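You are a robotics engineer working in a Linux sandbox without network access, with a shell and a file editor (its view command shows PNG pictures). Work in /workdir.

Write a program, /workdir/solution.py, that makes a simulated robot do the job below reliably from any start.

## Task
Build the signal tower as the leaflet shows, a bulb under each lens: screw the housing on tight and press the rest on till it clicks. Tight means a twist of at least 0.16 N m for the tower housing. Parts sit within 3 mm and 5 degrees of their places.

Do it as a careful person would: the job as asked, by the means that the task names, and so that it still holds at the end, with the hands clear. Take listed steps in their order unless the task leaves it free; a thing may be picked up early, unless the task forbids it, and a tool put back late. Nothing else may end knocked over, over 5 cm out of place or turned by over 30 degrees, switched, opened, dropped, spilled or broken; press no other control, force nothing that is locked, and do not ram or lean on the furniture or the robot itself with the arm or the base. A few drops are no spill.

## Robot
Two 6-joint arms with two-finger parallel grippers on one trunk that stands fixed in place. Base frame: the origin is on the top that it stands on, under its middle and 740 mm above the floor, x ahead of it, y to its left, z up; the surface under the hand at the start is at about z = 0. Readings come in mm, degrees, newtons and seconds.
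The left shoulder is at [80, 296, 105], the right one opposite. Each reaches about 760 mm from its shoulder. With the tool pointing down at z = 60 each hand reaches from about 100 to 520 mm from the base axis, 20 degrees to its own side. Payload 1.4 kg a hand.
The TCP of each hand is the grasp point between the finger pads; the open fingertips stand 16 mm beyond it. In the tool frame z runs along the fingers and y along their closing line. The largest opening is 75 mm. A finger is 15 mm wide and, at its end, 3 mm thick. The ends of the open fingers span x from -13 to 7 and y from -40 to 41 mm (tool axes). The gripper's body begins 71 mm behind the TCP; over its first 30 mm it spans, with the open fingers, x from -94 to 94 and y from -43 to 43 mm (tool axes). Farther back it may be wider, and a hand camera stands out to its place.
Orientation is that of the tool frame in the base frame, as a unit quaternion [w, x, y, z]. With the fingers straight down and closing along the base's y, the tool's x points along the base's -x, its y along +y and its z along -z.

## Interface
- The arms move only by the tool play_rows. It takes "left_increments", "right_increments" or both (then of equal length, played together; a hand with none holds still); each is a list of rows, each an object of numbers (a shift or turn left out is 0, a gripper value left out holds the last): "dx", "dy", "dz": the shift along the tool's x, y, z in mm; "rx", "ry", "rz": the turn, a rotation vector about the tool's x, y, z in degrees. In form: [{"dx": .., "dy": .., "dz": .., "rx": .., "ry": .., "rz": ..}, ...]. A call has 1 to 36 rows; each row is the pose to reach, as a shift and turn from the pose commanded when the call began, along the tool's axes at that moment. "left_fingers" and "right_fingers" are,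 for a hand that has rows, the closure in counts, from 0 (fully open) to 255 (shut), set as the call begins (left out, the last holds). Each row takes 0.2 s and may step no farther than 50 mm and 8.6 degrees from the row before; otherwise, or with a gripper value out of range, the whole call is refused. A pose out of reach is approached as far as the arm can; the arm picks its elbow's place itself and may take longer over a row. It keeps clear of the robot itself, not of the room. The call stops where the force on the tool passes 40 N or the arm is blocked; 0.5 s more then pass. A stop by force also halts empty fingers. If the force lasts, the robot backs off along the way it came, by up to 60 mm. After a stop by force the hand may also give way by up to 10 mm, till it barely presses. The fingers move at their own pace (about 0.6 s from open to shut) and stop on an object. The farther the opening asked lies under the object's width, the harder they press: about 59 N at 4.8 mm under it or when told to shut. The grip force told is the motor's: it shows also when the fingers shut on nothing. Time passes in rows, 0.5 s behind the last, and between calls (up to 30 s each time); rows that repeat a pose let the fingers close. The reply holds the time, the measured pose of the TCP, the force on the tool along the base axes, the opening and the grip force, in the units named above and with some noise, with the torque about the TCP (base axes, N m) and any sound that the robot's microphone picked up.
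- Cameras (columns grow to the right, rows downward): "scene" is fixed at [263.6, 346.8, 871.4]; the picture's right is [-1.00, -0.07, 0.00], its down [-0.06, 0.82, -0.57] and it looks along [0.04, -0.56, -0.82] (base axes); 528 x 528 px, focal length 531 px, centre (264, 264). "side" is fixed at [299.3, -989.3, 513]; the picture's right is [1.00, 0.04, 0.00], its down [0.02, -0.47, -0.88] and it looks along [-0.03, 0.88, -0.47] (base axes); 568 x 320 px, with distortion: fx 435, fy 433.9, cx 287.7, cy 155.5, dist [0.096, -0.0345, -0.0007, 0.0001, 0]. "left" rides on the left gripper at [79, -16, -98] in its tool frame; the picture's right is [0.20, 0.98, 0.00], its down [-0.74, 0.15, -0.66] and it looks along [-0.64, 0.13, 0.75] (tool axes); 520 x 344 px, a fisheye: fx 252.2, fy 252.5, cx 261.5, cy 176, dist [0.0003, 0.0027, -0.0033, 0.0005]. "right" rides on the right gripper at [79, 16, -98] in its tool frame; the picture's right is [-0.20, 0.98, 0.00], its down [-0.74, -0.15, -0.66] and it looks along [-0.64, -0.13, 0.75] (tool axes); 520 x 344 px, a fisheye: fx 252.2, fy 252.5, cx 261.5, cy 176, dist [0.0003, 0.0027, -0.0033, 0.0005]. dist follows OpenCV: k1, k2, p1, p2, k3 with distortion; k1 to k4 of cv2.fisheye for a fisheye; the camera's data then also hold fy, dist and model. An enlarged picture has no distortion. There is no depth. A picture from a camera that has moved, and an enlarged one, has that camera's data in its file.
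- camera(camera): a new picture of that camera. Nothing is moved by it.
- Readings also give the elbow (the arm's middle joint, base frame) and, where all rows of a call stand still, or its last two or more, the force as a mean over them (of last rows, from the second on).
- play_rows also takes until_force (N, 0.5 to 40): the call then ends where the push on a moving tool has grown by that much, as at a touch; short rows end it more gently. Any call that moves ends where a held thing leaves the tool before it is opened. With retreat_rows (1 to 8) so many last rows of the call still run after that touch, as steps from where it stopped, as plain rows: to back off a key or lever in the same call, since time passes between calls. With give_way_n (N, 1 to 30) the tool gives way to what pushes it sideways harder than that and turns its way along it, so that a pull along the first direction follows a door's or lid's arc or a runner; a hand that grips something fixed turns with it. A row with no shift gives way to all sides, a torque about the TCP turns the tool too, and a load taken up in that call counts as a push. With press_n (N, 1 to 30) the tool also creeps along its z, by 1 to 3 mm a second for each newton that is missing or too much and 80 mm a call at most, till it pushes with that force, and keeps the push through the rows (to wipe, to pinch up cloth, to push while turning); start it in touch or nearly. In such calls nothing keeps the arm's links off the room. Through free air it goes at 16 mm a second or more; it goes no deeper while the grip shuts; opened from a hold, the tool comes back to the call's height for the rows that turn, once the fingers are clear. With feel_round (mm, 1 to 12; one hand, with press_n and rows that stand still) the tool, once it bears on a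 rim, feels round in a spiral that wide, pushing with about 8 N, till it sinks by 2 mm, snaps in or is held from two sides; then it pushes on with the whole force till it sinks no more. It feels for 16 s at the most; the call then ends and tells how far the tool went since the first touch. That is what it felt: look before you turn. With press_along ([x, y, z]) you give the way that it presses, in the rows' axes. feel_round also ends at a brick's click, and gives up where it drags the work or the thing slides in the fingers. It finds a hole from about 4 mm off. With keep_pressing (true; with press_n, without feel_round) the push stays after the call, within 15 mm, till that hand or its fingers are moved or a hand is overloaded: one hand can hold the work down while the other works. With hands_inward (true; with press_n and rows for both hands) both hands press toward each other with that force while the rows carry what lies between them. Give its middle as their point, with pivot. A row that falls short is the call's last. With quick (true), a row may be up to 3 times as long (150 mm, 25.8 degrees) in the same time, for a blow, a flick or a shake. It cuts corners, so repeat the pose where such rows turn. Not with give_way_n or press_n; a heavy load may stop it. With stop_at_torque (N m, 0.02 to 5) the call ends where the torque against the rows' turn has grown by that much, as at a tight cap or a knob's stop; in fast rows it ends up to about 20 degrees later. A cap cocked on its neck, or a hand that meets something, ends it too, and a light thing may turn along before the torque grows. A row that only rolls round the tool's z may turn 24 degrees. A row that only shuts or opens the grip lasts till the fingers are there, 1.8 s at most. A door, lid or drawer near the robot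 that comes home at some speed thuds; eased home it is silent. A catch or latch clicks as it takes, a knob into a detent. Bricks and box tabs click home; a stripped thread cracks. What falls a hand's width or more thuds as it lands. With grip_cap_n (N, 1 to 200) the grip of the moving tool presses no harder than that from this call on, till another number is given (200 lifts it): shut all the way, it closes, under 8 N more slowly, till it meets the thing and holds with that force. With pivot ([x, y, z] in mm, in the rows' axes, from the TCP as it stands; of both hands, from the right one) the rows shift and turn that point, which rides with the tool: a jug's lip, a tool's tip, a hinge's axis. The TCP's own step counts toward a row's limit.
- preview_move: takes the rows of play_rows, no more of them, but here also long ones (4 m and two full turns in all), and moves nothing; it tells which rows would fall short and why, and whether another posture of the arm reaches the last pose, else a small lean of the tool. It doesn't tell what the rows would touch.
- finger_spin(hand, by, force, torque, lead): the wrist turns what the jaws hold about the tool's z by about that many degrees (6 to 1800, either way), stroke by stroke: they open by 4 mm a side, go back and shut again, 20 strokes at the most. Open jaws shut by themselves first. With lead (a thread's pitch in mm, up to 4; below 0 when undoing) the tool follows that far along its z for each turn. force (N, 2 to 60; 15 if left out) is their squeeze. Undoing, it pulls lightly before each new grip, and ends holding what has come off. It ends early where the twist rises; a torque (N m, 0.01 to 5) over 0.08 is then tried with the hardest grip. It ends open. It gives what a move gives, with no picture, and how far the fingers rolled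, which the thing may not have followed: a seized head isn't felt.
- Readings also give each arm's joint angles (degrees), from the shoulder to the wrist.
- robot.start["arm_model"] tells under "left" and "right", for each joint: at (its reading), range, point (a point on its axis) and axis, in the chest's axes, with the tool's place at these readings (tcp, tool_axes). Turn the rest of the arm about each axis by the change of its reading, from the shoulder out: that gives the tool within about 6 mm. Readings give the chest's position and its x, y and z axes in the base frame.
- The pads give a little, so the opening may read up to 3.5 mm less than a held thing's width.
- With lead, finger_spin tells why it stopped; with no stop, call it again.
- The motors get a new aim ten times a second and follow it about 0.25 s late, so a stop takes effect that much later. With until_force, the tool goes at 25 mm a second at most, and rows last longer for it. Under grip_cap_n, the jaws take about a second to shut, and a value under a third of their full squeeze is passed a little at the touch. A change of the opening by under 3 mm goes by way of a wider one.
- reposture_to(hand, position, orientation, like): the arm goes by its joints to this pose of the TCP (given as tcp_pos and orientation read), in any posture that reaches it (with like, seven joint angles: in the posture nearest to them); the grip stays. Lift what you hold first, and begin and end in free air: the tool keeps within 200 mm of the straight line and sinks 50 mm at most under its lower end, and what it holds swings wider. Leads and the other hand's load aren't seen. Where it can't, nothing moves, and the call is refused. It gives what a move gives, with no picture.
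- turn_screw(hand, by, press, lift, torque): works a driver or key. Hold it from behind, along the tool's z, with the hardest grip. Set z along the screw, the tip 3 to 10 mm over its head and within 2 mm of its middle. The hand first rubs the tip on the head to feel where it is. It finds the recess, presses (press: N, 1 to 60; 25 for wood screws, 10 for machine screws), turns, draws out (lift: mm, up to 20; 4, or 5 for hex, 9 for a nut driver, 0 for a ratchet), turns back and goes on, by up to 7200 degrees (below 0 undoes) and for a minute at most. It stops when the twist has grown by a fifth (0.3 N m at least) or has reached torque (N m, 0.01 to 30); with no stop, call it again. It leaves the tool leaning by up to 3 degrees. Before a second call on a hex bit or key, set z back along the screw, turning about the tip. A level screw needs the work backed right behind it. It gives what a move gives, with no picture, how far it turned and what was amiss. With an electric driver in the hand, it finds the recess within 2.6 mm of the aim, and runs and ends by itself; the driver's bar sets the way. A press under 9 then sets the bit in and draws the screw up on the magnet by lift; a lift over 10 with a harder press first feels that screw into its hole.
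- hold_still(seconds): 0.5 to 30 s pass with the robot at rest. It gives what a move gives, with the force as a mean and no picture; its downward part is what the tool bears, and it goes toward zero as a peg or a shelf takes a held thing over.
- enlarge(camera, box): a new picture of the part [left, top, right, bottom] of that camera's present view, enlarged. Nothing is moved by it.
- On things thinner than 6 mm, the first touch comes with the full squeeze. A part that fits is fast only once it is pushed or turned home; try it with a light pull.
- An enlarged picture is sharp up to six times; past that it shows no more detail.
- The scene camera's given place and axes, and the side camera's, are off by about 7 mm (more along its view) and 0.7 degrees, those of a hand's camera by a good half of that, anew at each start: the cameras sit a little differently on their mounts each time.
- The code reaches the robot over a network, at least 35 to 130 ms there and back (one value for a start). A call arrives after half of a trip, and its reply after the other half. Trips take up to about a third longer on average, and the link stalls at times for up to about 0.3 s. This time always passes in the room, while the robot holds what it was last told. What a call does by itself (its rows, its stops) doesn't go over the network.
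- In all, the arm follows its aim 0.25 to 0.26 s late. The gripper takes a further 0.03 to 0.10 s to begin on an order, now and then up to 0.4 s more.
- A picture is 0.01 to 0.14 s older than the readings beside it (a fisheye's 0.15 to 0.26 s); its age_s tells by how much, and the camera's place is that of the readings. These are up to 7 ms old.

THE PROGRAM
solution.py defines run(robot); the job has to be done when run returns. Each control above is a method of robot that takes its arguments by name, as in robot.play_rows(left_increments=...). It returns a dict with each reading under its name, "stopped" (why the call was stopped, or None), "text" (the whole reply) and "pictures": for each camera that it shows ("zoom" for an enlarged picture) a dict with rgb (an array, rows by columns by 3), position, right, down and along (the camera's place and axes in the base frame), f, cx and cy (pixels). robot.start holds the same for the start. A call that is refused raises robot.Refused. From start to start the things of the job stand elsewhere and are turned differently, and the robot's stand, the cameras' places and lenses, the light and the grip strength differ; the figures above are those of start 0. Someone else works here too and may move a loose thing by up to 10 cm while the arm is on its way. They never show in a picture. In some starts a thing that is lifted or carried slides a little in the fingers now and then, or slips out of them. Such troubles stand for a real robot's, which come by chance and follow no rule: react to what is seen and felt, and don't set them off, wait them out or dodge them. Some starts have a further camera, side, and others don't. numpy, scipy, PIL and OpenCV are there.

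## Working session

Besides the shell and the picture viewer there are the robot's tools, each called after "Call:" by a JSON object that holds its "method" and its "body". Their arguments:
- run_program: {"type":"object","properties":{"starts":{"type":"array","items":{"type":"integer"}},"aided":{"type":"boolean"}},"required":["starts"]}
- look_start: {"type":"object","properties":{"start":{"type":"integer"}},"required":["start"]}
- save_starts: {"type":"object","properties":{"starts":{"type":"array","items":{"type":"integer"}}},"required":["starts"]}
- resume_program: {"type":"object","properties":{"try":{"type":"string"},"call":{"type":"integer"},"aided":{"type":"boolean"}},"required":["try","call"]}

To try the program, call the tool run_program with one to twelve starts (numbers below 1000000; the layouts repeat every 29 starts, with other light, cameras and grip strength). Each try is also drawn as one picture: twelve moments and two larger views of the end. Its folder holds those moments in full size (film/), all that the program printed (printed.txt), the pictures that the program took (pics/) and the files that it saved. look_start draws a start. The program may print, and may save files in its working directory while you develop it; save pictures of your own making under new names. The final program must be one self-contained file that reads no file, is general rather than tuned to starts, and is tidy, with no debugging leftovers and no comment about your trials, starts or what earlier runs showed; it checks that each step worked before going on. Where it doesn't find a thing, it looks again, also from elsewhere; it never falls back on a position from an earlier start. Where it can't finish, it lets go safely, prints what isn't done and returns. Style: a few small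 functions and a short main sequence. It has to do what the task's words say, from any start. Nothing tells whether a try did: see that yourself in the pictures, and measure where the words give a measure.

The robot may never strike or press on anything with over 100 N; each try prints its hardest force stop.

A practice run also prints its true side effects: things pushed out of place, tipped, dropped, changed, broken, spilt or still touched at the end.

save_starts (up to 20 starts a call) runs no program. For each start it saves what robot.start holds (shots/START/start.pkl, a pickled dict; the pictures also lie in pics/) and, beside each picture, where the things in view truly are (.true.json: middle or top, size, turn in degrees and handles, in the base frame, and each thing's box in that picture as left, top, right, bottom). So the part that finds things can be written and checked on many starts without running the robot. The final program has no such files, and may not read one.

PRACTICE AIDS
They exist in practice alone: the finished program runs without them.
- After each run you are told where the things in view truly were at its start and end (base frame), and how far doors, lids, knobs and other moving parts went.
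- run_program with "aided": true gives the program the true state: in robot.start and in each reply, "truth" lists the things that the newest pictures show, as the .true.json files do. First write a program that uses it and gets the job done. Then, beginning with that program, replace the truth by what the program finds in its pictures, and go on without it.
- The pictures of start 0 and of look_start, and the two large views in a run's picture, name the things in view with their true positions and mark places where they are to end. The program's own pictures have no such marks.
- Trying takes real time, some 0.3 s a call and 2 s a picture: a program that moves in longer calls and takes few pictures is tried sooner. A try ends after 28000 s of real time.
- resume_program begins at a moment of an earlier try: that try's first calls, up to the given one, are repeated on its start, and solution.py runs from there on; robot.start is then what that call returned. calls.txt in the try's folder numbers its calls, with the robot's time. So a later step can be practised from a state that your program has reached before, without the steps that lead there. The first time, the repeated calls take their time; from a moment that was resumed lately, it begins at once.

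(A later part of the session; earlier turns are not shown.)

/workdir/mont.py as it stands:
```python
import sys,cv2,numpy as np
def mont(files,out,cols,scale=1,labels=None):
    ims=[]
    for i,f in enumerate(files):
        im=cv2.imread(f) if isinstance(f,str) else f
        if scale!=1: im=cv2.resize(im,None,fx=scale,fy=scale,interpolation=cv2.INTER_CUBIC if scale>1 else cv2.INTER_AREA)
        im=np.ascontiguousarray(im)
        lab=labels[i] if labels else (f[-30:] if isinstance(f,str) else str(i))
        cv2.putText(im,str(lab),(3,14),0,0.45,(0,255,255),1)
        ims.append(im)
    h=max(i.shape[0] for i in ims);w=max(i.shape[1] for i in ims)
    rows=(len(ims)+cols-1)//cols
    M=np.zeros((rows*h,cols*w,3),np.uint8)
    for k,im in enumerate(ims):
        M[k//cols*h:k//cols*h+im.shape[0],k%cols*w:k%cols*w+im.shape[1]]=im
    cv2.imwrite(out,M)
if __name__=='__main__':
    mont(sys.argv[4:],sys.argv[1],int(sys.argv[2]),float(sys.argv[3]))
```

Call:
{"method": "look_start", "body": {"start": 5}}

```text
t: 0.0
left_tcp_pos: [305.1, 297.2, 179.6]
left_orientation: [0.242, -0.002, 0.97, -0.003]
left_force: [0.0, -0.2, 0.7]
left_ft_torque: [0.0, -0.02, 0.0]
left_opening: 75.0
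left_gripper_force: 0.1
left_joint angles: [0.4, -20.8, 0.0, 110.7, 62.1, 89.9, 0.7]
left_elbow: [-13.9, 301.1, 351.9]
right_tcp_pos: [399.2, -297.3, 130.6]
right_orientation: [0.003, 0.002, 1.0, 0.003]
right_force: [-0.4, -0.6, -0.1]
right_ft_torque: [0.0, 0.0, 0.0]
right_opening: 75.0
right_gripper_force: 0.0
right_joint angles: [0.3, 24.8, 0.0, 72.8, 82.0, 89.7, 0.5]
right_elbow: [191.1, -299.0, 344.9]
chest position: [-0.1, -0.1, 105.0]
chest axes: [[1.0, 0.0, 0.0], [0.0, 1.0, 0.0], [0.0, 0.0, 1.0]]
pictures: runs/005_start5/pics/000_scene.png, runs/005_start5/pics/000_right.png, runs/005_start5/pics/000_left.png, runs/005_start5/pics/000_side.png
```

```bash
cd /workdir; cut -c1-600 runs/004_start14/printed.txt | head -90; python3 mont.py v/a.png 4 0.8 runs/004_start14/pics/0{0,1}*_{left,zoom}.png
```

```text
/workdir/runs/004_start14 ['.link', 'solution.py', 'printed.txt', 'pics'] True ['Refused', 'start']
--- still real 0.64 [] None
t: 0.8
left_tcp_pos: [158.7, 539.8, 131.9]
left_orientation: [-0.003, -0.003, 1.0, 0.004]
left_force: [0.0, 0.8, 0.2]
left_mean force: [0.43, 0.01, -0.03]
left_ft_torque: [0.0, -0.04, -0.02]
left_opening: 75.0
left_gripper_force: 0.1
left_joint angles: [-59.0, 1.2, 0.0, 101.8, 76.6, 90.5, -58.6]
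left_elbow: [72.9, 322.1, 369.1]
left joints allow a turn about the tool's z of: [60.0, -190.0]
--- up real 0.77 [] None
t: 1.6
left_tcp_pos: [159.3, 539.1, 151.1]
left_orientation: [-0.002, -0.002, 1.0, 0.005]
left_force: [-0.9, -0.3, -1.4]
left_ft_torque: [0.01, -0.01, -0.02]
left_opening: 75.0
left_gripper_force: 0.0
left_joint angles: [-58.8, 1.3, 0.0, 97.4, 80.9, 90.5, -58.6]
left_elbow: [72.9, 322.1, 369.1]
left joints allow a turn about the tool's z of: [60.0, -190.0]
{'stopped': None, 'text': 'left hand would fall short: row 2 (row 2: joint 4 at its end (1 is at the shoulder); short by 91.0 mm and 0.0 degrees; no clear posture reaches the last pose from here; it does with the tool turned by [30.0, 0.0, 0.0] degrees about the base axes)', 'left hand would fall short': 'row 2 (row 2: joint 4 at its end (1 is at the shoulder); short by 91.0 mm and 0.0 degrees; no clear posture reaches the last pose from here; it does with the tool turned by [30.0, 0.0, 0.0] degrees about the base axes)', 'truth': [{'name': 'tower housing', 'centre': [249.0, 247.0, 21.0], 'siz
--- fwd real 1.23 [] None
t: 3.5
left_tcp_pos: [339.1, 451.7, 149.5]
left_orientation: [0.0, 0.0, 1.0, 0.002]
left_force: [-1.3, 0.0, -1.6]
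left_ft_torque: [-0.03, -0.02, -0.02]
left_opening: 75.0
left_gripper_force: 0.0
left_joint angles: [-25.1, 19.2, 0.0, 76.4, 84.3, 90.2, -25.0]
left_elbow: [157.0, 344.9, 353.9]
left joints allow a turn about the tool's z of: [90.0, -150.0]
--- hold real 1.47 [] None
t: 5.1
left_tcp_pos: [339.4, 451.8, 149.6]
left_orientation: [0.001, 0.0, 1.0, 0.003]
left_force: [-0.9, -0.9, -0.7]
left_mean force: [-1.22, -0.51, -0.74]
left_ft_torque: [-0.04, 0.01, -0.01]
left_opening: 75.0
left_gripper_force: 0.0
left_joint angles: [-25.1, 19.2, 0.0, 76.4, 84.2, 90.2, -25.1]
left_elbow: [157.0, 344.9, 353.9]
--- fing0 real 1.91 [] None
t: 6.5
left_tcp_pos: [339.5, 451.8, 149.6]
left_orientation: [0.001, 0.0, 1.0, 0.003]
left_force: [-1.3, -0.5, -0.2]
left_mean force: [-1.09, -0.69, -0.66]
left_ft_torque: [0.01, -0.02, -0.04]
left_opening: 75.0
left_gripper_force: 0.0
left_joint angles: [-25.1, 19.2, 0.0, 76.4, 84.2, 90.2, -25.1]
left_elbow: [157.0, 344.9, 353.9]
left joints allow a turn about the tool's z of: [90.0, -150.0]
--- cam real 1.42 ['left'] None
taken
--- enl real 1.19 ['zoom'] None
2.31 times; it has an f, cx and cy of its own
--- fing80 real 1.17 [] None
t: 8.3
left_tcp_pos: [339.6, 452.6, 149.9]
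left_orientation: [-0.001, -0.002, 1.0, 0.002]
left_force: [-1.1, 0.3, -0.7]
left_mean force: [-1.28, -0.75, -0.78]
left_ft_torque: [-0.01, -0.02, 0.02]
left_opening: 51.0
left_gripper_force: 0.2
left_joint angles: [-25.2, 19.5, 0.0, 76.0, 84.5, 90.2, -25.0]
left_elbow: [158.1, 345.9, 354.0]
left joints allow a turn about the tool's z of: [90.0, -150.0]
--- cam real 1.31 ['left'] None
taken
--- enl real 1.13 ['zoom'] None
2.31 times; it has an f, cx and cy of its own
--- fing200 real 1.12 [] None
t: 10.1
left_tcp_pos: [338.9, 451.7, 149.2]
left_orientation: [-0.001, 0.0, 1.0, 0.003]
left_force: [0.7, 1.1, 1.1]
left_mean force: [1.0, 0.61, 0.29]
left_ft_torque: [-0.01, -0.02, 0.03]
left_opening: 16.0
left_gripper_force: 0.1
left_joint angles: [-25.1, 19.2, 0.0, 76.6, 84.2, 90.3, -25.0]
left_elbow: [157.2, 345.0, 354.0]
```

View /workdir/v/a.png

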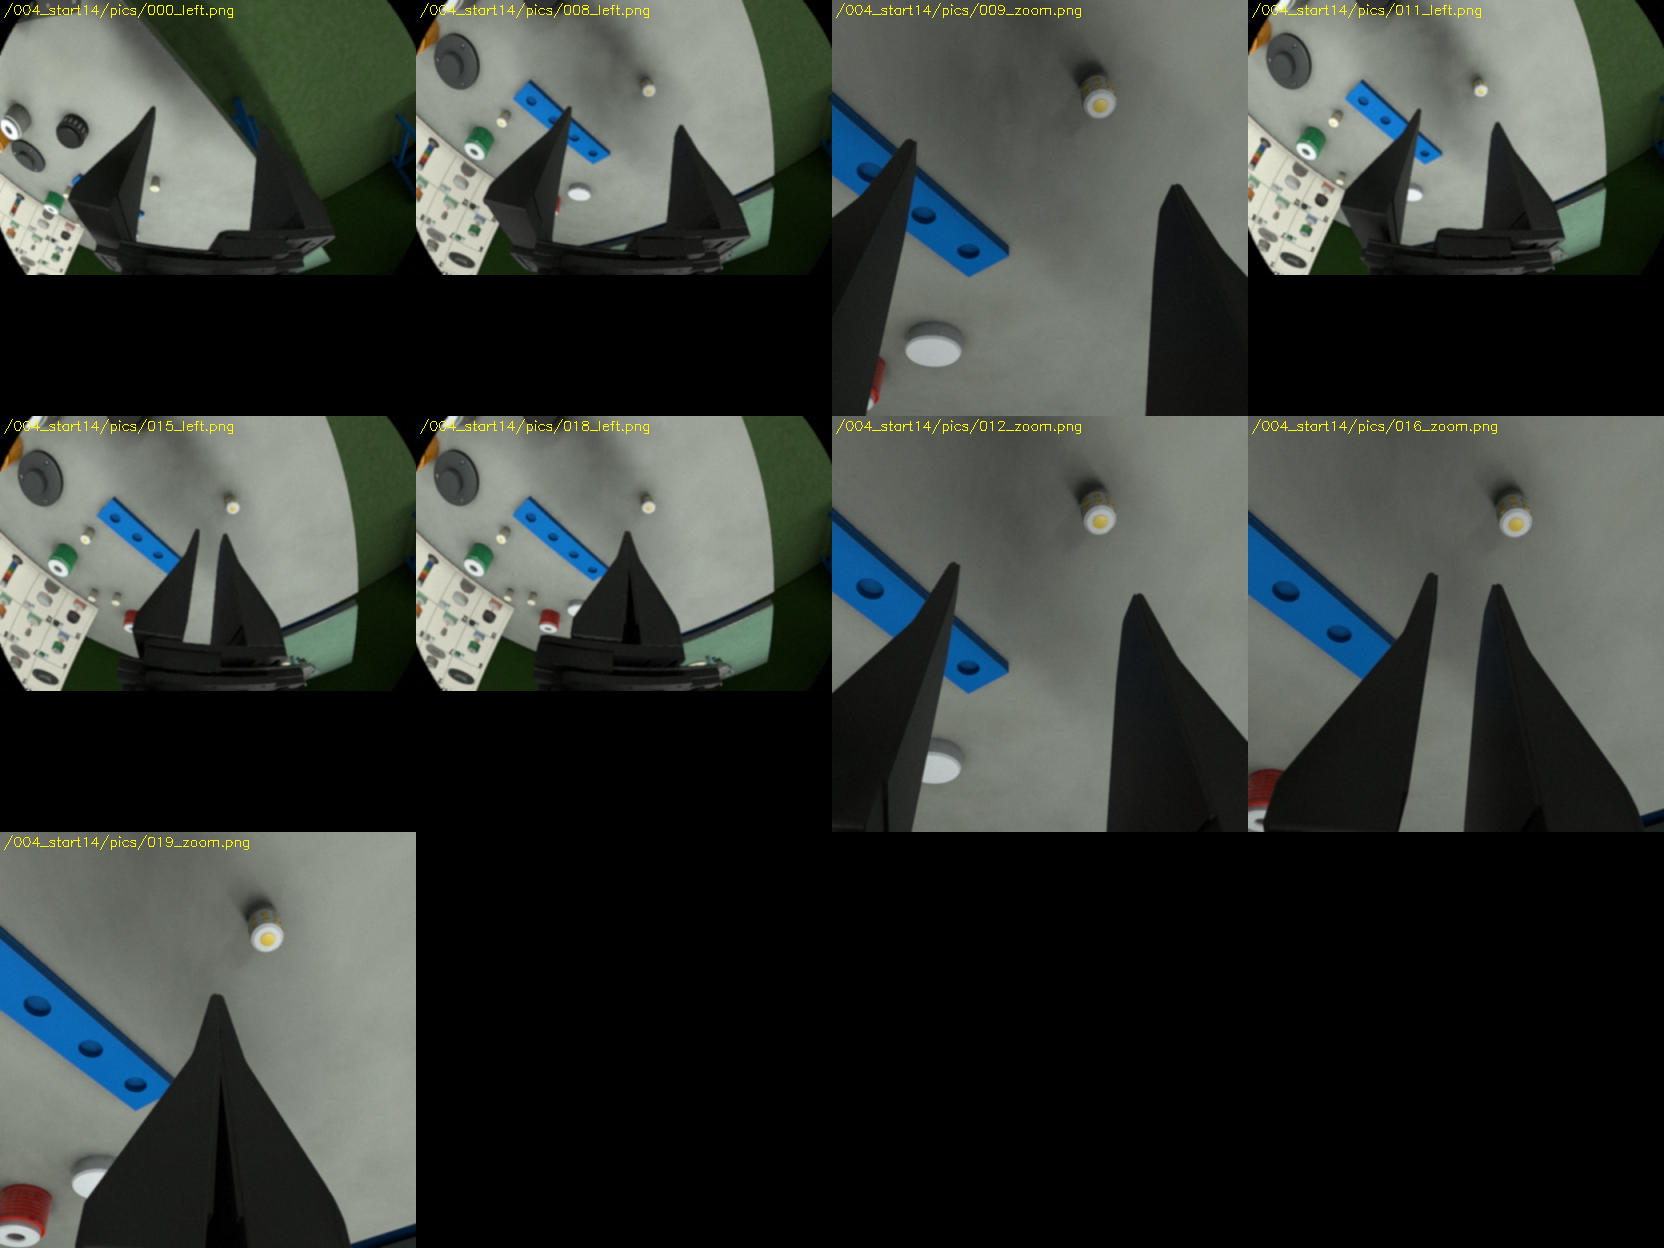

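View /workdir/runs/005_start5/pics/000_scene.png

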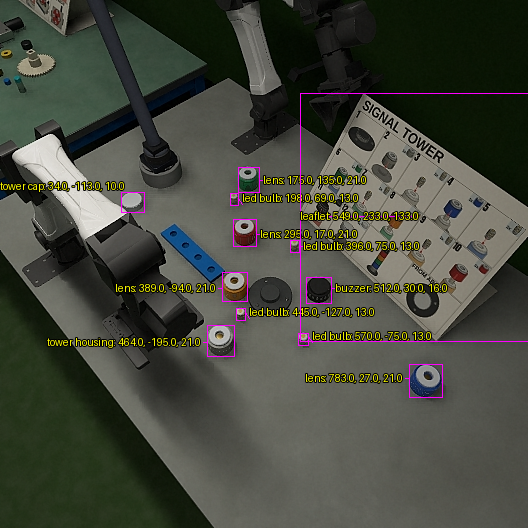

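```bash
mkdir -p /workdir/dev; cd /workdir/dev; cat > kin.py <<'E'
import numpy as np
from scipy.spatial.transform import Rotation
UP=np.array([0.,0.,1.])
SHOULDER={'left':np.array([60.,300.,105.]),'right':np.array([60.,-300.,105.])}
def unit(v): return v/np.linalg.norm(v)
def tool_axes(azimuth,tilt,roll=0):
    a,t=np.radians([azimuth,tilt])
    out=np.array([np.cos(a),np.sin(a),0]); y=np.cross(UP,out)
    z=np.sin(t)*out-np.cos(t)*UP
    R=np.stack([np.cross(y,z),y,z],1)
    return R@Rotation.from_euler('z',roll,degrees=True).as_matrix()
def ik(hand,p,R):
    S=SHOULDER[hand]
    W=p-166.1*R[:,2]-44.0*R[:,0]-S
    out=unit(W*[1,1,0]); n=np.cross(UP,out)
    side=R[:,2]@n
    d=unit(R[:,2]-side*n)
    J=W-74.1*d-20*out
    r,h=J@out,J[2]; L=np.hypot(r,h)
    c=(L*L-264**2-252.3**2)/(2*264*252.3)
    if abs(c)>1: return None
    bend=np.arccos(c)
    q2=np.arctan2(r,h)-np.arctan2(252.3*np.sin(bend),264+252.3*np.cos(bend))
    pitch=np.arctan2(d@out,d[2])%(2*np.pi)
    a5=np.cross(n,d)  # tool x at zero roll
    roll=np.arctan2(np.cross(a5,R[:,0])@R[:,2],a5@R[:,0])
    return np.degrees([np.arctan2(out[1],out[0]),q2,bend+np.radians(13.8),pitch-q2-bend-np.radians(13.8),np.arcsin(side),roll])
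def pose(r,hand):
    q=r[hand+'_orientation']
    return np.array(r[hand+'_tcp_pos']),Rotation.from_quat([*q[1:],q[0]]).as_matrix()
E
python3 -c "
from kin import *
import pickle
np.set_printoptions(precision=1,suppress=True)
for s in (0,4,5,7,16,18):
    r=pickle.load(open(f'../shots/{s}/start.pkl','rb'))
    for h in ('left','right'):
        print(s,h,ik(h,*pose(r,h)),r[h+'_joint angles'])
        m=r['arm_model'][h];P=np.array(m['point']);A=np.array(m['axis']);T=np.array(m['tool_axes'])
        print('     ',np.linalg.norm(P[3]-P[1]),np.linalg.norm(P[4]-P[3]),T@(m['tcp']-P[4]),T@(m['tcp']-P[6]))
        p,R=pose(r,h);c=r['pictures'][h]
        print('     cam',R.T@(c['position']-p),np.round(R.T@c['along'],3).tolist(),c['f'],c['cx'],c['cy'],c['rgb'].shape)
"
cd ..; python3 -c "
import pickle
for s in range(40):
    if s==36: continue
    r=pickle.load(open(f'shots/{s}/start.pkl','rb'))
    print(s,[(k,p['rgb'].shape[:2],p['f'],p.get('model')) for k,p in r['pictures'].items()])
" | head -12
```

```text
0 left [-12.1  24.5  73.   82.   -0.4 -11.8] [12.2, 24.6, 0.0, 73.0, 82.0, 89.7, 11.9]
      264.09765239395824 252.20455983189515 [ 43.9   0.4 240.3] [ 44.  -0. 131.]
     cam [ 79.4 -16.1 -97.7] [-0.642, 0.134, 0.755] 252.2 261.5 176.0 (344, 520, 3)
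0 right [ 0.2 24.8 72.8 82.5  0.3  0.4] [0.3, 24.9, 0.0, 72.7, 82.5, 89.7, 0.5]
      264.01460186891177 252.26228414093137 [ 44.1  -0.4 240.3] [ 44.  -0. 131.]
     cam [ 78.2  16.2 -98.2] [-0.642, -0.134, 0.755] 252.2 261.5 176.0 (344, 520, 3)
4 left [-0.2  4.1 96.5 79.4 -0.3 -0.6] [0.3, 4.2, 0.0, 96.5, 79.5, 89.7, 0.6]
      263.9991287864413 252.18671654153397 [ 44.    0.4 240.3] [ 44.  -0. 131.]
     cam [ 78.9 -17.2 -97.7] [-0.644, 0.134, 0.753] 252.2 261.5 176.0 (344, 520, 3)
4 right [-59.    1.2 102.1  76.6  -0.4 -58.8] [-59.0, 1.2, 0.0, 102.0, 76.6, 90.3, -58.8]
      264.0613943763836 252.2344346040009 [ 43.8   0.2 240.2] [ 44.   0. 131.]
     cam [ 78.1  16.3 -98.3] [-0.644, -0.132, 0.753] 252.2 261.5 176.0 (344, 520, 3)
5 left [ -0.5 -20.8 110.7  62.1  -0.   -0.7] [0.4, -20.8, 0.0, 110.7, 62.1, 89.9, 0.7]
      264.06048549527435 252.19563834452015 [ 44.    0.1 240.3] [ 44.  -0. 131.]
     cam [ 79.1 -16.7 -98. ] [-0.643, 0.133, 0.755] 252.2 261.5 176.0 (344, 520, 3)
5 right [ 0.2 24.8 73.  81.9  0.3  0.5] [0.3, 24.8, 0.0, 72.8, 82.0, 89.7, 0.5]
      264.0212491448368 252.31951965712048 [ 44.   -0.5 240.3] [ 43.9  -0.1 131. ]
     cam [ 78.2  16.9 -98.5] [-0.642, -0.134, 0.755] 252.2 261.5 176.0 (344, 520, 3)
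7 left [ 59.    1.2 101.9  76.6   0.5  58.6] [-59.0, 1.2, 0.0, 101.9, 76.6, 90.5, -58.6]
      264.0566795216512 252.20668111689665 [ 43.5  -0.3 240.3] [ 44.  -0. 131.]
     cam [ 78.3 -15.7 -97.8] [-0.645, 0.134, 0.753] 252.2 261.5 176.0 (344, 520, 3)
7 right [12.1 24.5 73.4 82.   0.2 11.9] [12.1, 24.5, 0.0, 73.3, 82.0, 89.8, 11.9]
      264.04827210190183 252.25104558752577 [ 44.   -0.3 240.3] [ 44.  -0. 131.]
     cam [ 79.2  16.  -98.2] [-0.644, -0.134, 0.753] 252.2 261.5 176.0 (344, 520, 3)
16 left [62.1 21.2 80.4 78.2  0.4 61.9] [-62.1, 21.2, 0.0, 80.3, 78.2, 90.4, -61.9]
      263.9823100133795 252.2247014072967 [ 43.6  -0.2 240.3] [ 44.1   0.  131. ]
     cam [ 78.8 -15.7 -98.1] [-0.643, 0.135, 0.754] 252.2 261.5 176.0 (344, 520, 3)
16 right [ 0.2  4.1 99.2 76.7  0.3  0.5] [0.3, 4.1, 0.0, 99.1, 76.9, 89.7, 0.5]
      264.06298491079735 252.2167520209552 [ 43.9  -0.4 240.3] [ 44.  -0. 131.]
     cam [ 78.7  15.9 -98.4] [-0.643, -0.133, 0.755] 252.2 261.5 176.0 (344, 520, 3)
18 left [62.1 21.2 83.9 74.9  0.6 62. ] [-62.1, 21.2, 0.0, 83.7, 75.0, 90.5, -62.0]
      264.05862985329605 252.21391714177867 [ 43.4  -0.2 240.3] [ 43.9   0.  131. ]
     cam [ 78.4 -15.8 -97.3] [-0.643, 0.134, 0.754] 252.2 261.5 176.0 (344, 520, 3)
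18 right [12.1 24.5 73.3 81.9  0.3 11.8] [12.1, 24.5, 0.0, 73.3, 82.0, 89.8, 11.8]
      264.0076892819601 252.29272680757165 [ 44.   -0.3 240.2] [ 44.1   0.  130.9]
     cam [ 78.5  16.1 -98.3] [-0.642, -0.133, 0.755] 252.2 261.5 176.0 (344, 520, 3)
0 [('scene', (528, 528), 530.9, None), ('right', (344, 520), 252.2, 'fisheye'), ('left', (344, 520), 252.2, 'fisheye'), ('side', (320, 568), 435.0, 'radial')]
1 [('scene', (528, 528), 539.1, None), ('right', (344, 520), 252.2, 'fisheye'), ('left', (344, 520), 252.2, 'fisheye'), ('side', (320, 568), 435.0, 'radial')]
2 [('scene', (528, 528), 725.3, None), ('right', (344, 520), 252.2, 'fisheye'), ('left', (344, 520), 252.2, 'fisheye'), ('side', (320, 568), 435.0, 'radial')]
3 [('scene', (528, 528), 592.4, None), ('right', (344, 520), 252.2, 'fisheye'), ('left', (344, 520), 252.2, 'fisheye'), ('side', (320, 568), 435.0, 'radial')]
4 [('scene', (528, 528), 725.3, None), ('right', (344, 520), 252.2, 'fisheye'), ('left', (344, 520), 252.2, 'fisheye'), ('side', (320, 568), 435.0, 'radial')]
5 [('scene', (528, 528), 486.1, None), ('right', (344, 520), 252.2, 'fisheye'), ('left', (344, 520), 252.2, 'fisheye'), ('side', (320, 568), 419.8, 'radial')]
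6 [('scene', (528, 528), 725.3, None), ('right', (344, 520), 252.2, 'fisheye'), ('left', (344, 520), 252.2, 'fisheye'), ('side', (320, 568), 435.0, 'radial')]
7 [('scene', (528, 528), 552.3, None), ('right', (344, 520), 252.2, 'fisheye'), ('left', (344, 520), 252.2, 'fisheye'), ('side', (320, 568), 435.0, 'radial')]
8 [('scene', (528, 528), 582.2, None), ('right', (344, 520), 252.2, 'fisheye'), ('left', (344, 520), 252.2, 'fisheye'), ('side', (320, 568), 435.0, 'radial')]
9 [('scene', (528, 528), 475.2, None), ('right', (344, 520), 252.2, 'fisheye'), ('left', (344, 520), 252.2, 'fisheye'), ('side', (320, 568), 435.0, 'radial')]
10 [('scene', (528, 528), 718.1, None), ('right', (344, 520), 252.2, 'fisheye'), ('left', (344, 520), 252.2, 'fisheye'), ('side', (320, 568), 435.0, 'radial')]
11 [('scene', (528, 528), 590.1, None), ('right', (344, 520), 252.2, 'fisheye'), ('left', (344, 520), 252.2, 'fisheye'), ('side', (320, 568), 435.0, 'radial')]
```

```bash
cd /workdir/dev; cat > mv.py <<'E'
import pickle,time
from kin import *
from scipy.spatial.transform import Slerp
class Arm:
    def __init__(s,robot,hand,log):
        s.robot,s.hand,s.log=robot,hand,log
        s.r=robot.start; s.p,s.R=pose(s.r,hand); s.cp,s.cR=s.p.copy(),s.R.copy()
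    def play(s,poses,fingers=None,**k):
        rows=[]
        for p,R in poses:
            d=s.cR.T@(p-s.cp); w=Rotation.from_matrix(s.cR.T@R).as_rotvec(degrees=True)
            rows.append(dict(zip('dx dy dz rx ry rz'.split(),map(float,[*d,*w]))))
        k[s.hand+'_increments']=rows
        if fingers is not None: k[s.hand+'_fingers']=fingers
        s.took(s.robot.play_rows(**k))
        s.cp,s.cR=poses[-1]
        if s.r['stopped']:
            print('STOP',s.r['stopped']); s.cp,s.cR=s.p.copy(),s.R.copy()
        return s.r
    def took(s,r):
        s.r=r; s.p,s.R=pose(r,s.hand); s.log.append(('move',s.hand,r))
    def goto(s,p,R,step=30,**k):
        p=np.array(p,float)
        ang=np.degrees(Rotation.from_matrix(s.cR.T@R).magnitude())
        n=int(max(1,np.ceil(np.linalg.norm(p-s.cp)/step),np.ceil(ang/6)))
        sl=Slerp([0,1],Rotation.from_matrix([s.cR,R]))
        P=[(s.cp+(p-s.cp)*t,sl(t).as_matrix()) for t in np.arange(1,n+1)/n]
        for i in range(0,n,36): s.play(P[i:i+36],**k)
        return s.r
    def err(s):
        return np.round(s.p-s.cp,1),np.round(Rotation.from_matrix(s.R@s.cR.T).as_rotvec(degrees=True),1)
    def pic(s,box=None,cam=None):
        cam=cam or s.hand
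        r=s.robot.enlarge(camera=cam,box=box) if box is not None else s.robot.camera(camera=cam)
        s.log.append(('pic',cam,r,s.r)); return r['pictures']['zoom' if box is not None else cam]
def polar(hand,az,r,z):
    a=np.radians(az); return SHOULDER[hand]*[1,1,0]+[r*np.cos(a),r*np.sin(a),z]
E
cd ..; cat > solution.py <<'E'
import sys; sys.path.insert(0,'/workdir/dev')
from mv import *
def run(robot):
    log=[('start',robot.start)]
    A=Arm(robot,'left',log)
    for az,r,z,tilt,roll in [(20,260,140,0,0),(-10,260,140,0,0),(-40,260,140,0,0),(-40,200,140,-0,0),(-40,200,140,0,50),(-10,200,140,0,-50),(-10,330,100,0,0),(-10,420,100,0,0),(10,420,100,0,0),(10,420,100,20,0),(10,520,100,20,0),(10,560,110,35,0),(-10,350,130,20,0),(-20,300,240,22,0),(-20,260,180,10,0),(-20,260,100,0,0),(-40,260,90,0,0),(-10,260,140,0,0)]:
        A.goto(polar('left',az,r,z),tool_axes(az,tilt,roll))
        e=A.err()
        A.took(robot.hold_still(seconds=0.5))
        print(az,r,z,tilt,roll,e,A.err(),A.r['left_force'])
        A.pic(); A.pic([90,0,434,344])
    pickle.dump(log,open('log.pkl','wb'))
E
```

```text
(no output)
```

Call:
{"method": "run_program", "body": {"starts": [14,18,23,17], "aided": true}}

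```text
start 14: the program ran to its end; ended at 56 s after 72 calls; force stops 0; side effects: none; picture: runs/006_start14/film.png
truly, at the start (base frame, mm): tower housing middle [249.0, 247.0, 21.0], turned -4.0 degrees; led bulb middle [610.0, 313.0, 13.0], turned -157.0 degrees; lens middle [207.0, 48.0, 21.0], turned 125.0 degrees; led bulb middle [445.0, 291.0, 13.0], turned 76.0 degrees; lens middle [503.0, 223.0, 21.0], turned -176.0 degrees; led bulb middle [370.0, 498.0, 13.0], turned -165.0 degrees; lens middle [296.0, 162.0, 21.0], turned 82.0 degrees; led bulb middle [608.0, 258.0, 13.0], turned -22.0 degrees; lens middle [694.0, 341.0, 21.0], turned 160.0 degrees; buzzer middle [264.0, 366.0, 16.0], turned 177.0 degrees; tower cap middle [639.0, 413.0, 10.0], turned -175.0 degrees; leaflet middle [590.0, 37.0, 133.0], turned -138.0 degrees
truly, at the end (base frame, mm): tower housing middle [249.0, 247.0, 21.0], turned -4.0 degrees; led bulb middle [610.0, 313.0, 13.0], turned -157.0 degrees; lens middle [207.0, 48.0, 21.0], turned 125.0 degrees; led bulb middle [445.0, 291.0, 13.0], turned 76.0 degrees; lens middle [503.0, 223.0, 21.0], turned -176.0 degrees; led bulb middle [370.0, 498.0, 13.0], turned -165.0 degrees; lens middle [296.0, 162.0, 21.0], turned 82.0 degrees; led bulb middle [608.0, 258.0, 13.0], turned -22.0 degrees; lens middle [694.0, 341.0, 21.0], turned 160.0 degrees; buzzer middle [264.0, 366.0, 16.0], turned 177.0 degrees; tower cap middle [639.0, 413.0, 10.0], turned -175.0 degrees; leaflet middle [590.0, 37.0, 133.0], turned -138.0 degrees
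 0.2, -0. ,  0.2]), array([ 0.2, -0.3, -0.1])) [-1.0, -0.2, -0.7]
-10 260 140 0 0 (array([-0.4, -0.7, -0.4]), array([-0.2, -0.1, -0.2])) (array([-0.3, -0.7, -0.5]), array([-0.2, -0.2, -0.2])) [-0.5, 0.2, -0.1]
-40 260 140 0 0 (array([ 0. , -0.7, -0.2]), array([-0. , -0.1, -0.2])) (array([-0.1, -1.1, -0.2]), array([-0.2, -0.2, -0.4])) [-0.4, 1.0, -0.6]
-40 200 140 0 0 (array([ 0.7, -0.1,  0.5]), array([-0.2, -0.2, -0.2])) (array([0.7, 0.1, 0.5]), array([-0.2, -0.2, -0.2])) [-0.3, 0.4, 0.3]
-40 200 140 0 50 (array([ 0.3, -0.9, -0.8]), array([-0.2, -0.2,  0.5])) (array([ 0.2, -0.9, -0.8]), array([-0.1, -0.2,  0.5])) [1.7, -0.2, 0.3]
-10 200 140 0 -50 (array([ 0.3, -0.9, -0.6]), array([ 0.2, -0.3, -0.6])) (array([ 0.3, -0.8, -0.6]), array([ 0.2, -0.3, -0.6])) [0.4, -0.1, 0.2]
-10 330 100 0 0 (array([-1. ,  0.4, -0.2]), array([0.1, 0.1, 0.4])) (array([-0.5,  0.2, -0.4]), array([0.1, 0.1, 0.4])) [-1.2, 0.5, -0.6]
-10 420 100 0 0 (array([-6.4, -0.5,  2.9]), array([ 0.1, -0.5,  0.1])) (array([-6.9, -0.4,  1.3]), array([ 0.1, -0.2,  0.1])) [-1.2, 1.0, 0.2]
10 420 100 0 0 (array([-5.6,  0.8, -1.1]), array([ 0.2, -0.4,  0.2])) (array([-5.6,  1.3, -1. ]), array([ 0.2, -0.6,  0.3])) [-1.9, -1.2, 0.1]
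10 420 100 20 0 (array([-6.6,  0.7, -2.1]), array([ 0. , -0.2,  0. ])) (array([-6.6,  0.7, -2.1]), array([ 0. , -0.2,  0. ])) [1.3, -0.5, -0.3]
10 520 100 20 0 (array([-7.9, -0.1, -2.9]), array([-0. ,  0.4, -0.1])) (array([-6.6,  0.3, -2.3]), array([-0. ,  0.1, -0.1])) [2.5, 0.5, 0.9]
10 560 110 35 0 (array([-8.5,  0.2, -5.9]), array([-0. ,  0.7, -0.1])) (array([-7.4,  0.4, -4.1]), array([-0. ,  0.3, -0.1])) [-0.6, -0.5, -0.5]
-10 350 130 20 0 (array([-4. ,  0.2, -1.6]), array([-0.1, -0.6, -0.3])) (array([-4. ,  0.3, -1.6]), array([-0.1, -0.6, -0.2])) [1.3, -0.2, 0.0]
-20 300 240 22 0 (array([-5.5, -0.2, -2.7]), array([ 0.2, -0.2, -0.4])) (array([-5.5, -0.2, -2.4]), array([ 0.2, -0.2, -0.4])) [0.0, 0.0, -0.4]
-20 260 180 10 0 (array([-7.3,  2.1, -2.1]), array([ 0.2, -0.3, -0.1])) (array([-7.5,  2.1, -2.3]), array([ 0.2, -0.2, -0.1])) [1.9, 0.1, -0.4]
-20 260 100 0 0 (array([-6.7,  0.8, -0.1]), array([ 0.1, -0.4, -0. ])) (array([-6.9,  0.5, -0.5]), array([ 0.1, -0.4, -0. ])) [-0.1, -0.6, 0.7]
-40 260 90 0 0 (array([-5.6,  1.1, -2.1]), array([-0. , -0.1,  0. ])) (array([-5.9,  0.4, -2.1]), array([-0.2, -0.2, -0.1])) [-0.7, 0.4, 0.3]
-10 260 140 0 0 (array([-5.7,  1.5, -0.8]), array([-0. , -0.6,  0. ])) (array([-5.2,  1.7, -1.2]), array([ 0.1, -0.4,  0. ])) [-1.0, 0.6, -0.2]

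start 18: the program ran to its end; ended at 57 s after 72 calls; force stops 0; side effects: none; picture: runs/006_start18/film.png
truly, at the start (base frame, mm): tower housing middle [272.0, 104.0, 21.0], turned -33.0 degrees; led bulb middle [255.0, 222.0, 13.0], turned -149.0 degrees; lens middle [180.0, 9.0, 21.0], turned -148.0 degrees; led bulb middle [436.0, 264.0, 13.0], turned -145.0 degrees; lens middle [608.0, 401.0, 21.0], turned 82.0 degrees; led bulb middle [446.0, 209.0, 13.0], turned -104.0 degrees; lens middle [308.0, 329.0, 21.0], turned -116.0 degrees; led bulb middle [197.0, 302.0, 13.0], turned -29.0 degrees; lens middle [588.0, 529.0, 21.0], turned -125.0 degrees; buzzer middle [417.0, 126.0, 16.0], turned 83.0 degrees; tower cap middle [344.0, 469.0, 10.0], turned -86.0 degrees; leaflet middle [569.0, 44.0, 133.0], turned -136.0 degrees
truly, at the end (base frame, mm): tower housing middle [272.0, 104.0, 21.0], turned -33.0 degrees; led bulb middle [255.0, 222.0, 13.0], turned -149.0 degrees; lens middle [180.0, 9.0, 21.0], turned -148.0 degrees; led bulb middle [436.0, 264.0, 13.0], turned -145.0 degrees; lens middle [608.0, 401.0, 21.0], turned 82.0 degrees; led bulb middle [446.0, 209.0, 13.0], turned -104.0 degrees; lens middle [308.0, 329.0, 21.0], turned -116.0 degrees; led bulb middle [197.0, 302.0, 13.0], turned -29.0 degrees; lens middle [588.0, 529.0, 21.0], turned -125.0 degrees; buzzer middle [417.0, 126.0, 16.0], turned 83.0 degrees; tower cap middle [344.0, 469.0, 10.0], turned -86.0 degrees; leaflet middle [569.0, 44.0, 133.0], turned -136.0 degrees
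])) (array([ 0.9, -1.2, -0.3]), array([-0.1, -0.6,  0. ])) [-1.3, -0.7, -0.5]
-10 260 140 0 0 (array([0.9, 0.6, 0.8]), array([-0.5, -0.3,  0.5])) (array([0.8, 0.5, 0.8]), array([-0.5, -0.3,  0.5])) [0.9, 0.4, -1.2]
-40 260 140 0 0 (array([0.2, 1. , 0.3]), array([-0.3,  0.1,  0.5])) (array([0.1, 0.6, 0.3]), array([-0.3,  0.1,  0.5])) [-0.9, 0.9, -0.1]
-40 200 140 0 0 (array([ 0.8, -0. ,  1.3]), array([-0.1,  0.4,  0.4])) (array([0.6, 0.1, 1.3]), array([-0.1,  0.4,  0.4])) [0.2, -1.3, 0.7]
-40 200 140 0 50 (array([ 1.1, -0.5,  0.5]), array([-0.2,  0. ,  0.6])) (array([ 1. , -0.2,  0.4]), array([-0.2,  0. ,  0.4])) [-0.3, 1.1, -0.6]
-10 200 140 0 -50 (array([1. , 0.5, 0.7]), array([ 0. , -0.1, -0.5])) (array([0.9, 0.6, 0.7]), array([ 0. , -0.1, -0.5])) [1.9, -0.4, 0.2]
-10 330 100 0 0 (array([ 1.9, -0.1,  1.4]), array([-0.2, -0.7,  0.4])) (array([ 2.2, -0.2,  1.3]), array([-0.2, -0.7,  0.4])) [-1.0, 0.6, -0.6]
-10 420 100 0 0 (array([18. , -3.9, -4. ]), array([-1.1, -6. ,  0.1])) (array([19.2, -4. , -2.9]), array([-1.1, -6.3,  0.1])) [-3.8, 1.1, -2.4]
10 420 100 0 0 (array([19.2,  5.7, -2.4]), array([ 1.4, -6.4, -0.1])) (array([19.8,  6.4, -1.7]), array([ 1.4, -6.7, -0.1])) [-3.0, -0.9, -1.4]
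10 420 100 20 0 (array([-6.4,  2.2,  0. ]), array([ 0. , -0.3,  0. ])) (array([-7.9,  2.3, -1.8]), array([-0.1, -0. , -0. ])) [1.4, 0.6, 1.2]
10 520 100 20 0 (array([-1.6,  2.4,  3.3]), array([ 0.2, -1.5, -0.2])) (array([-4.5,  2. ,  0.7]), array([ 0.1, -0.6, -0.1])) [-2.9, -1.2, -0.8]
10 560 110 35 0 (array([-9.9,  1.4, -3.3]), array([-0.2,  0.9, -0.1])) (array([-8.6,  1.6, -1.9]), array([-0.1,  0.4, -0.2])) [3.0, 0.5, 1.1]
-10 350 130 20 0 (array([-6.5,  1. , -1.3]), array([-0.1, -0.6, -0.2])) (array([-6.7,  1.7, -0.8]), array([-0.1, -0.4, -0.2])) [-1.0, -0.5, -0.6]
-20 300 240 22 0 (array([-5.5,  1.3, -0.1]), array([-0.2, -0.3,  0. ])) (array([-5.5,  1.2,  0.2]), array([-0.3, -0.4,  0. ])) [-0.6, -0.4, -0.6]
-20 260 180 10 0 (array([-8.3,  0.8, -0.8]), array([-0.1, -0. , -0. ])) (array([-8.9,  1.3, -1.8]), array([-0.1,  0.1, -0. ])) [0.1, 0.2, 0.1]
-20 260 100 0 0 (array([-7.3,  1.3, -0.4]), array([-0.3, -0.2,  0.1])) (array([-7.3,  1.4, -0.4]), array([-0.3, -0.2,  0.1])) [-0.1, 0.3, 0.7]
-40 260 90 0 0 (array([-6.9,  1.6,  0.4]), array([ 0.1, -0. ,  0.2])) (array([-6.8,  1.2,  0.2]), array([0. , 0. , 0.2])) [-1.0, 0.0, 0.3]
-10 260 140 0 0 (array([-5.8,  1.7, -0.9]), array([ 0.1, -0.5, -0.3])) (array([-5.6,  1.6, -0.9]), array([ 0.1, -0.5, -0.3])) [-0.4, -0.1, -0.6]

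start 23: the program ran to its end; ended at 58 s after 72 calls; force stops 0; side effects: none; picture: runs/006_start23/film.png
truly, at the start (base frame, mm): tower housing middle [306.0, 73.0, 21.0], turned 30.0 degrees; led bulb middle [361.0, 292.0, 13.0], turned -139.0 degrees; lens middle [421.0, 166.0, 21.0], turned 0.0 degrees; led bulb middle [564.0, 301.0, 13.0], turned -156.0 degrees; lens middle [501.0, 239.0, 21.0], turned 64.0 degrees; led bulb middle [712.0, 419.0, 13.0], turned 80.0 degrees; lens middle [123.0, 72.0, 21.0], turned 127.0 degrees; led bulb middle [656.0, 372.0, 13.0], turned -171.0 degrees; lens middle [490.0, 558.0, 21.0], turned -64.0 degrees; buzzer middle [202.0, 212.0, 16.0], turned 178.0 degrees; tower cap middle [344.0, 408.0, 10.0], turned -51.0 degrees; leaflet middle [573.0, 31.0, 133.0], turned -146.0 degrees
truly, at the end (base frame, mm): tower housing middle [306.0, 73.0, 21.0], turned 30.0 degrees; led bulb middle [361.0, 292.0, 13.0], turned -139.0 degrees; lens middle [421.0, 166.0, 21.0], turned 0.0 degrees; led bulb middle [564.0, 301.0, 13.0], turned -156.0 degrees; lens middle [501.0, 239.0, 21.0], turned 64.0 degrees; led bulb middle [712.0, 419.0, 13.0], turned 80.0 degrees; lens middle [123.0, 72.0, 21.0], turned 127.0 degrees; led bulb middle [656.0, 372.0, 13.0], turned -171.0 degrees; lens middle [490.0, 558.0, 21.0], turned -64.0 degrees; buzzer middle [202.0, 212.0, 16.0], turned 178.0 degrees; tower cap middle [344.0, 408.0, 10.0], turned -51.0 degrees; leaflet middle [573.0, 31.0, 133.0], turned -146.0 degrees
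-2.2]), array([-0.2, -0.2, -0.4])) [0.0, -0.3, -1.1]
-10 260 140 0 0 (array([ 1.4, -1. ,  0.5]), array([-0.4, -0.1, -0.1])) (array([ 1.4, -1.1,  0.5]), array([-0.4, -0.1, -0.1])) [-0.4, 0.3, -0.4]
-40 260 140 0 0 (array([-0.8,  2.5,  1.2]), array([-0.1, -0.1,  0. ])) (array([-0.7,  2.3,  1.1]), array([-0.1, -0.1,  0. ])) [-1.2, 1.0, -0.6]
-40 200 140 0 0 (array([0.5, 1. , 1.3]), array([-0.3, -0.1,  0. ])) (array([0.4, 1.1, 1.3]), array([-0.3, -0.1,  0. ])) [-0.1, -0.4, 0.8]
-40 200 140 0 50 (array([ 1.1, -0.8,  0.1]), array([-0.3,  0. ,  0.4])) (array([ 1. , -0.7,  0.1]), array([-0.3,  0. ,  0.4])) [0.3, -0.5, -0.2]
-10 200 140 0 -50 (array([ 0.3,  0.1, -0.2]), array([ 0.1,  0. , -0.4])) (array([ 0.2, -0.1, -0.2]), array([ 0.1, -0.1, -0.2])) [0.8, -0.8, 0.8]
-10 330 100 0 0 (array([-0.8,  0.8,  0.8]), array([-0.1,  0. ,  0.1])) (array([-0.8,  0.8,  0.9]), array([-0.1,  0. ,  0.1])) [-0.7, 0.4, -0.1]
-10 420 100 0 0 (array([-5.4,  3.4, -0.3]), array([-0.1, -0.3,  0.2])) (array([-5. ,  3.2,  0. ]), array([-0.1, -0.3,  0.2])) [-2.1, 0.0, -0.6]
10 420 100 0 0 (array([-7.1,  0.1, -1.1]), array([ 0.1, -0.3, -0.2])) (array([-6.9,  0.3, -1. ]), array([ 0.3, -0.4, -0.1])) [-2.3, -0.6, -0.8]
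10 420 100 20 0 (array([-9. ,  0.9, -1.9]), array([-0. ,  0.2,  0. ])) (array([-9.4,  1.1, -1.8]), array([-0. ,  0.2,  0. ])) [1.9, -0.5, 0.5]
10 520 100 20 0 (array([-8. , -0.1,  2.1]), array([ 0.1, -0.6, -0.2])) (array([-7.9, -0.1,  2.2]), array([ 0.1, -0.6, -0.2])) [-2.0, -0.3, -0.7]
10 560 110 35 0 (array([-9.7, -0.1, -1.2]), array([ 0. ,  0.4, -0.2])) (array([-9.6, -0.1, -0.9]), array([ 0. ,  0.4, -0.2])) [-0.8, -0.2, -0.1]
-10 350 130 20 0 (array([-6.6, -0.9, -1. ]), array([ 0.1, -0.5, -0.2])) (array([-7.1, -1. , -1.2]), array([ 0. , -0.5, -0.2])) [1.8, 0.3, 0.5]
-20 300 240 22 0 (array([-7.5,  1.6, -2.8]), array([ 0. , -0.3, -0.2])) (array([-7.3,  1.5, -2.3]), array([-0.1, -0.1, -0.2])) [-0.2, -0.1, -0.7]
-20 260 180 10 0 (array([-8.4,  1.2,  0.1]), array([-0. , -0.3, -0.2])) (array([-8. ,  0.8,  0. ]), array([-0.1, -0.1, -0.2])) [-0.9, 1.0, -1.2]
-20 260 100 0 0 (array([-8.8,  1.6,  2. ]), array([-0.2, -0.3, -0.1])) (array([-9.1,  1.7,  1.6]), array([-0.1, -0.3, -0. ])) [0.4, -0.1, -0.2]
-40 260 90 0 0 (array([-9.6,  3.4, -0.1]), array([0. , 0.1, 0. ])) (array([-9.6,  3.4, -0.1]), array([0. , 0.1, 0. ])) [-1.0, 0.3, -1.1]
-10 260 140 0 0 (array([-10.5,   2.5,  -2. ]), array([-0. , -0.5,  0.1])) (array([-10.3,   2.6,  -1.9]), array([ 0.1, -0.5,  0.1])) [-0.2, -0.7, -0.4]

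start 17: the program ran to its end; ended at 54 s after 72 calls; force stops 0; side effects: none; picture: runs/006_start17/film.png
truly, at the start (base frame, mm): tower housing middle [199.0, 93.0, 21.0], turned -121.0 degrees; led bulb middle [554.0, 228.0, 13.0], turned -19.0 degrees; lens middle [326.0, 300.0, 21.0], turned -139.0 degrees; led bulb middle [228.0, 193.0, 13.0], turned 163.0 degrees; lens middle [245.0, 419.0, 21.0], turned -158.0 degrees; led bulb middle [601.0, 477.0, 13.0], turned -163.0 degrees; lens middle [186.0, -14.0, 21.0], turned -50.0 degrees; led bulb middle [413.0, 579.0, 13.0], turned -24.0 degrees; lens middle [495.0, 199.0, 21.0], turned -16.0 degrees; buzzer middle [407.0, 95.0, 16.0], turned -158.0 degrees; tower cap middle [618.0, 399.0, 10.0], turned -103.0 degrees; leaflet middle [594.0, 30.0, 133.0], turned -133.0 degrees
truly, at the end (base frame, mm): tower housing middle [199.0, 93.0, 21.0], turned -121.0 degrees; led bulb middle [554.0, 228.0, 13.0], turned -19.0 degrees; lens middle [326.0, 300.0, 21.0], turned -139.0 degrees; led bulb middle [228.0, 193.0, 13.0], turned 163.0 degrees; lens middle [245.0, 419.0, 21.0], turned -158.0 degrees; led bulb middle [601.0, 477.0, 13.0], turned -163.0 degrees; lens middle [186.0, -14.0, 21.0], turned -50.0 degrees; led bulb middle [413.0, 579.0, 13.0], turned -24.0 degrees; lens middle [495.0, 199.0, 21.0], turned -16.0 degrees; buzzer middle [407.0, 95.0, 16.0], turned -158.0 degrees; tower cap middle [618.0, 399.0, 10.0], turned -103.0 degrees; leaflet middle [594.0, 30.0, 133.0], turned -133.0 degrees
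0.2, -0.3, -0.5])) (array([2.2, 0.1, 1.7]), array([ 0.2, -0.3, -0.7])) [-0.6, -1.1, 0.0]
-10 260 140 0 0 (array([-1.2,  0.8, -0.3]), array([-0.1, -0.1,  0.1])) (array([-1.3,  0.7, -0.3]), array([-0.1, -0.1,  0.1])) [-0.1, 0.2, 0.5]
-40 260 140 0 0 (array([1.7, 0.5, 0.4]), array([-0.2, -0.2,  0.1])) (array([1.7, 0.2, 0.4]), array([-0.3, -0.1,  0.1])) [0.3, 0.0, -1.3]
-40 200 140 0 0 (array([3.8, 0.8, 0.3]), array([-0.1, -0.1,  0.2])) (array([3.6, 0.9, 0.3]), array([-0.1, -0.1,  0.2])) [-0.2, -1.5, 0.3]
-40 200 140 0 50 (array([ 1.1, -0. ,  0.9]), array([-0.2,  0. ,  0.3])) (array([ 1.2, -0. ,  0.9]), array([-0.2,  0. ,  0.3])) [-0.5, -1.0, 0.8]
-10 200 140 0 -50 (array([ 1.1,  0.9, -0.1]), array([ 0.1,  0. , -0.3])) (array([ 1. ,  0.9, -0.2]), array([ 0.1,  0. , -0.3])) [1.7, -0.3, 0.6]
-10 330 100 0 0 (array([-1. , -0.3,  0.6]), array([-0. , -0. ,  0.5])) (array([-0.3, -0.4,  0.9]), array([ 0.1, -0.1,  0.2])) [-1.7, -0.5, -0.5]
-10 420 100 0 0 (array([-6.6,  1.1,  0.4]), array([ 0.1, -0.2,  0.1])) (array([-6. ,  1.4,  0.6]), array([ 0.1, -0.5,  0.2])) [-2.4, -0.4, -1.0]
10 420 100 0 0 (array([-7.4,  2. ,  1.8]), array([ 0.2, -0.6,  0.3])) (array([-7.4,  2.4,  1.7]), array([ 0.2, -0.6,  0.3])) [-1.0, 0.2, -1.2]
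10 420 100 20 0 (array([-7.2,  1.4, -0.9]), array([0.1, 0.2, 0. ])) (array([-7.2,  1.4, -0.8]), array([0.1, 0.2, 0. ])) [0.9, 0.8, 0.3]
10 520 100 20 0 (array([-7.1, -0.1, -0.1]), array([ 0.1, -0.3, -0.1])) (array([-6.9, -0.1,  0.2]), array([ 0.1, -0.3, -0.1])) [-1.6, -0.8, -0.5]
10 560 110 35 0 (array([-8.7,  1. , -2.6]), array([0.1, 0.1, 0. ])) (array([-8.7,  1. , -2.8]), array([0.1, 0.1, 0. ])) [2.5, -0.3, 1.4]
-10 350 130 20 0 (array([-4.9, -1.3, -0.7]), array([-0.3, -0.4, -0.2])) (array([-5. , -1.4, -0.8]), array([-0.3, -0.4, -0.2])) [1.0, -0.3, -0.4]
-20 300 240 22 0 (array([-5.2,  1. , -2.9]), array([-0.4, -0.1, -0. ])) (array([-5.7,  1.2, -2.3]), array([-0.4, -0.2, -0. ])) [1.4, -1.0, 0.6]
-20 260 180 10 0 (array([-6.4,  0.9,  0.6]), array([ 0. , -0.1, -0.2])) (array([-6.4,  0.8,  0.5]), array([ 0. , -0. , -0.2])) [0.1, 0.5, 0.6]
-20 260 100 0 0 (array([-6.8, -1.1,  0.6]), array([-0.1, -0.5, -0.1])) (array([-6.9, -1.2,  0.5]), array([-0.1, -0.3, -0. ])) [0.1, 0.3, 0.6]
-40 260 90 0 0 (array([-9.1,  0.7, -0.3]), array([0. , 0.1, 0.1])) (array([-8.9,  0.5, -0.2]), array([0. , 0.1, 0.1])) [-1.9, 0.5, 0.2]
-10 260 140 0 0 (array([-9.1,  0.4, -1.6]), array([ 0.2, -0.4,  0.1])) (array([-9.2,  0.4, -1.7]), array([ 0.2, -0.4,  0.1])) [0.7, 0.5, 0.2]
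```

```bash
cd /workdir/dev; python3 -c "
import pickle
from kin import *
np.set_printoptions(precision=1,suppress=True)
for s in (14,18):
  L=pickle.load(open(f'../runs/006_start{s}/log.pkl','rb'))
  mv=[e[2] for e in L if e[0]=='move']
  for i,r in enumerate(mv):
    extra=[l for l in r['text'].split('\n') if not l.startswith(('left_','right_','chest','t:','left joints allow','right joints allow'))]
    if 12<=i<=24 and i%2==0 or extra: print(s,i,r['t'],r['left_joint angles'],extra)
"
```

```text
14 12 24.1 [10.0, 22.5, 0.0, 83.2, 74.3, 90.1, 0.4] []
14 14 26.6 [10.2, 45.8, 0.0, 45.5, 88.3, 90.1, 0.4] ['left hand out of reach, approached as far as the arm can: row 3 (row 3: joint 4 at its end (1 is at the shoulder); short by 6.0 mm and 0.0 degrees)']
14 16 29.5 [-10.2, 45.8, 0.0, 46.4, 87.3, 90.1, 0.0] []
14 18 32.1 [-10.2, 22.2, 0.0, 84.1, 53.5, 90.0, -0.2] []
14 20 34.9 [-10.1, 53.5, 0.0, 32.8, 74.1, 89.9, -0.2] []
14 22 37.4 [-10.2, 43.6, 0.0, 53.2, 48.9, 89.9, -0.3] []
14 24 41.2 [10.1, 6.6, 0.0, 96.8, 56.0, 89.9, -0.1] []
18 12 24.6 [9.9, 22.5, 0.0, 82.9, 74.0, 90.0, 0.2] []
18 14 27.1 [10.1, 45.8, 0.0, 46.4, 81.6, 90.0, 0.1] ['left hand out of reach, approached as far as the arm can: row 3 (row 3: joint 4 at its end (1 is at the shoulder); short by 7.0 mm and 0.0 degrees)']
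18 16 30.0 [-10.2, 45.7, 0.0, 46.1, 81.5, 90.1, -0.4] []
18 18 32.8 [-10.5, 22.2, 0.0, 83.5, 54.0, 89.7, -0.5] []
18 20 35.4 [-10.3, 53.8, 0.0, 30.9, 73.7, 89.8, -0.4] []
18 22 37.9 [-10.4, 43.7, 0.0, 52.1, 50.1, 89.7, -0.4] []
18 24 41.6 [10.0, 6.1, 0.0, 97.3, 56.0, 90.0, -0.1] []
```

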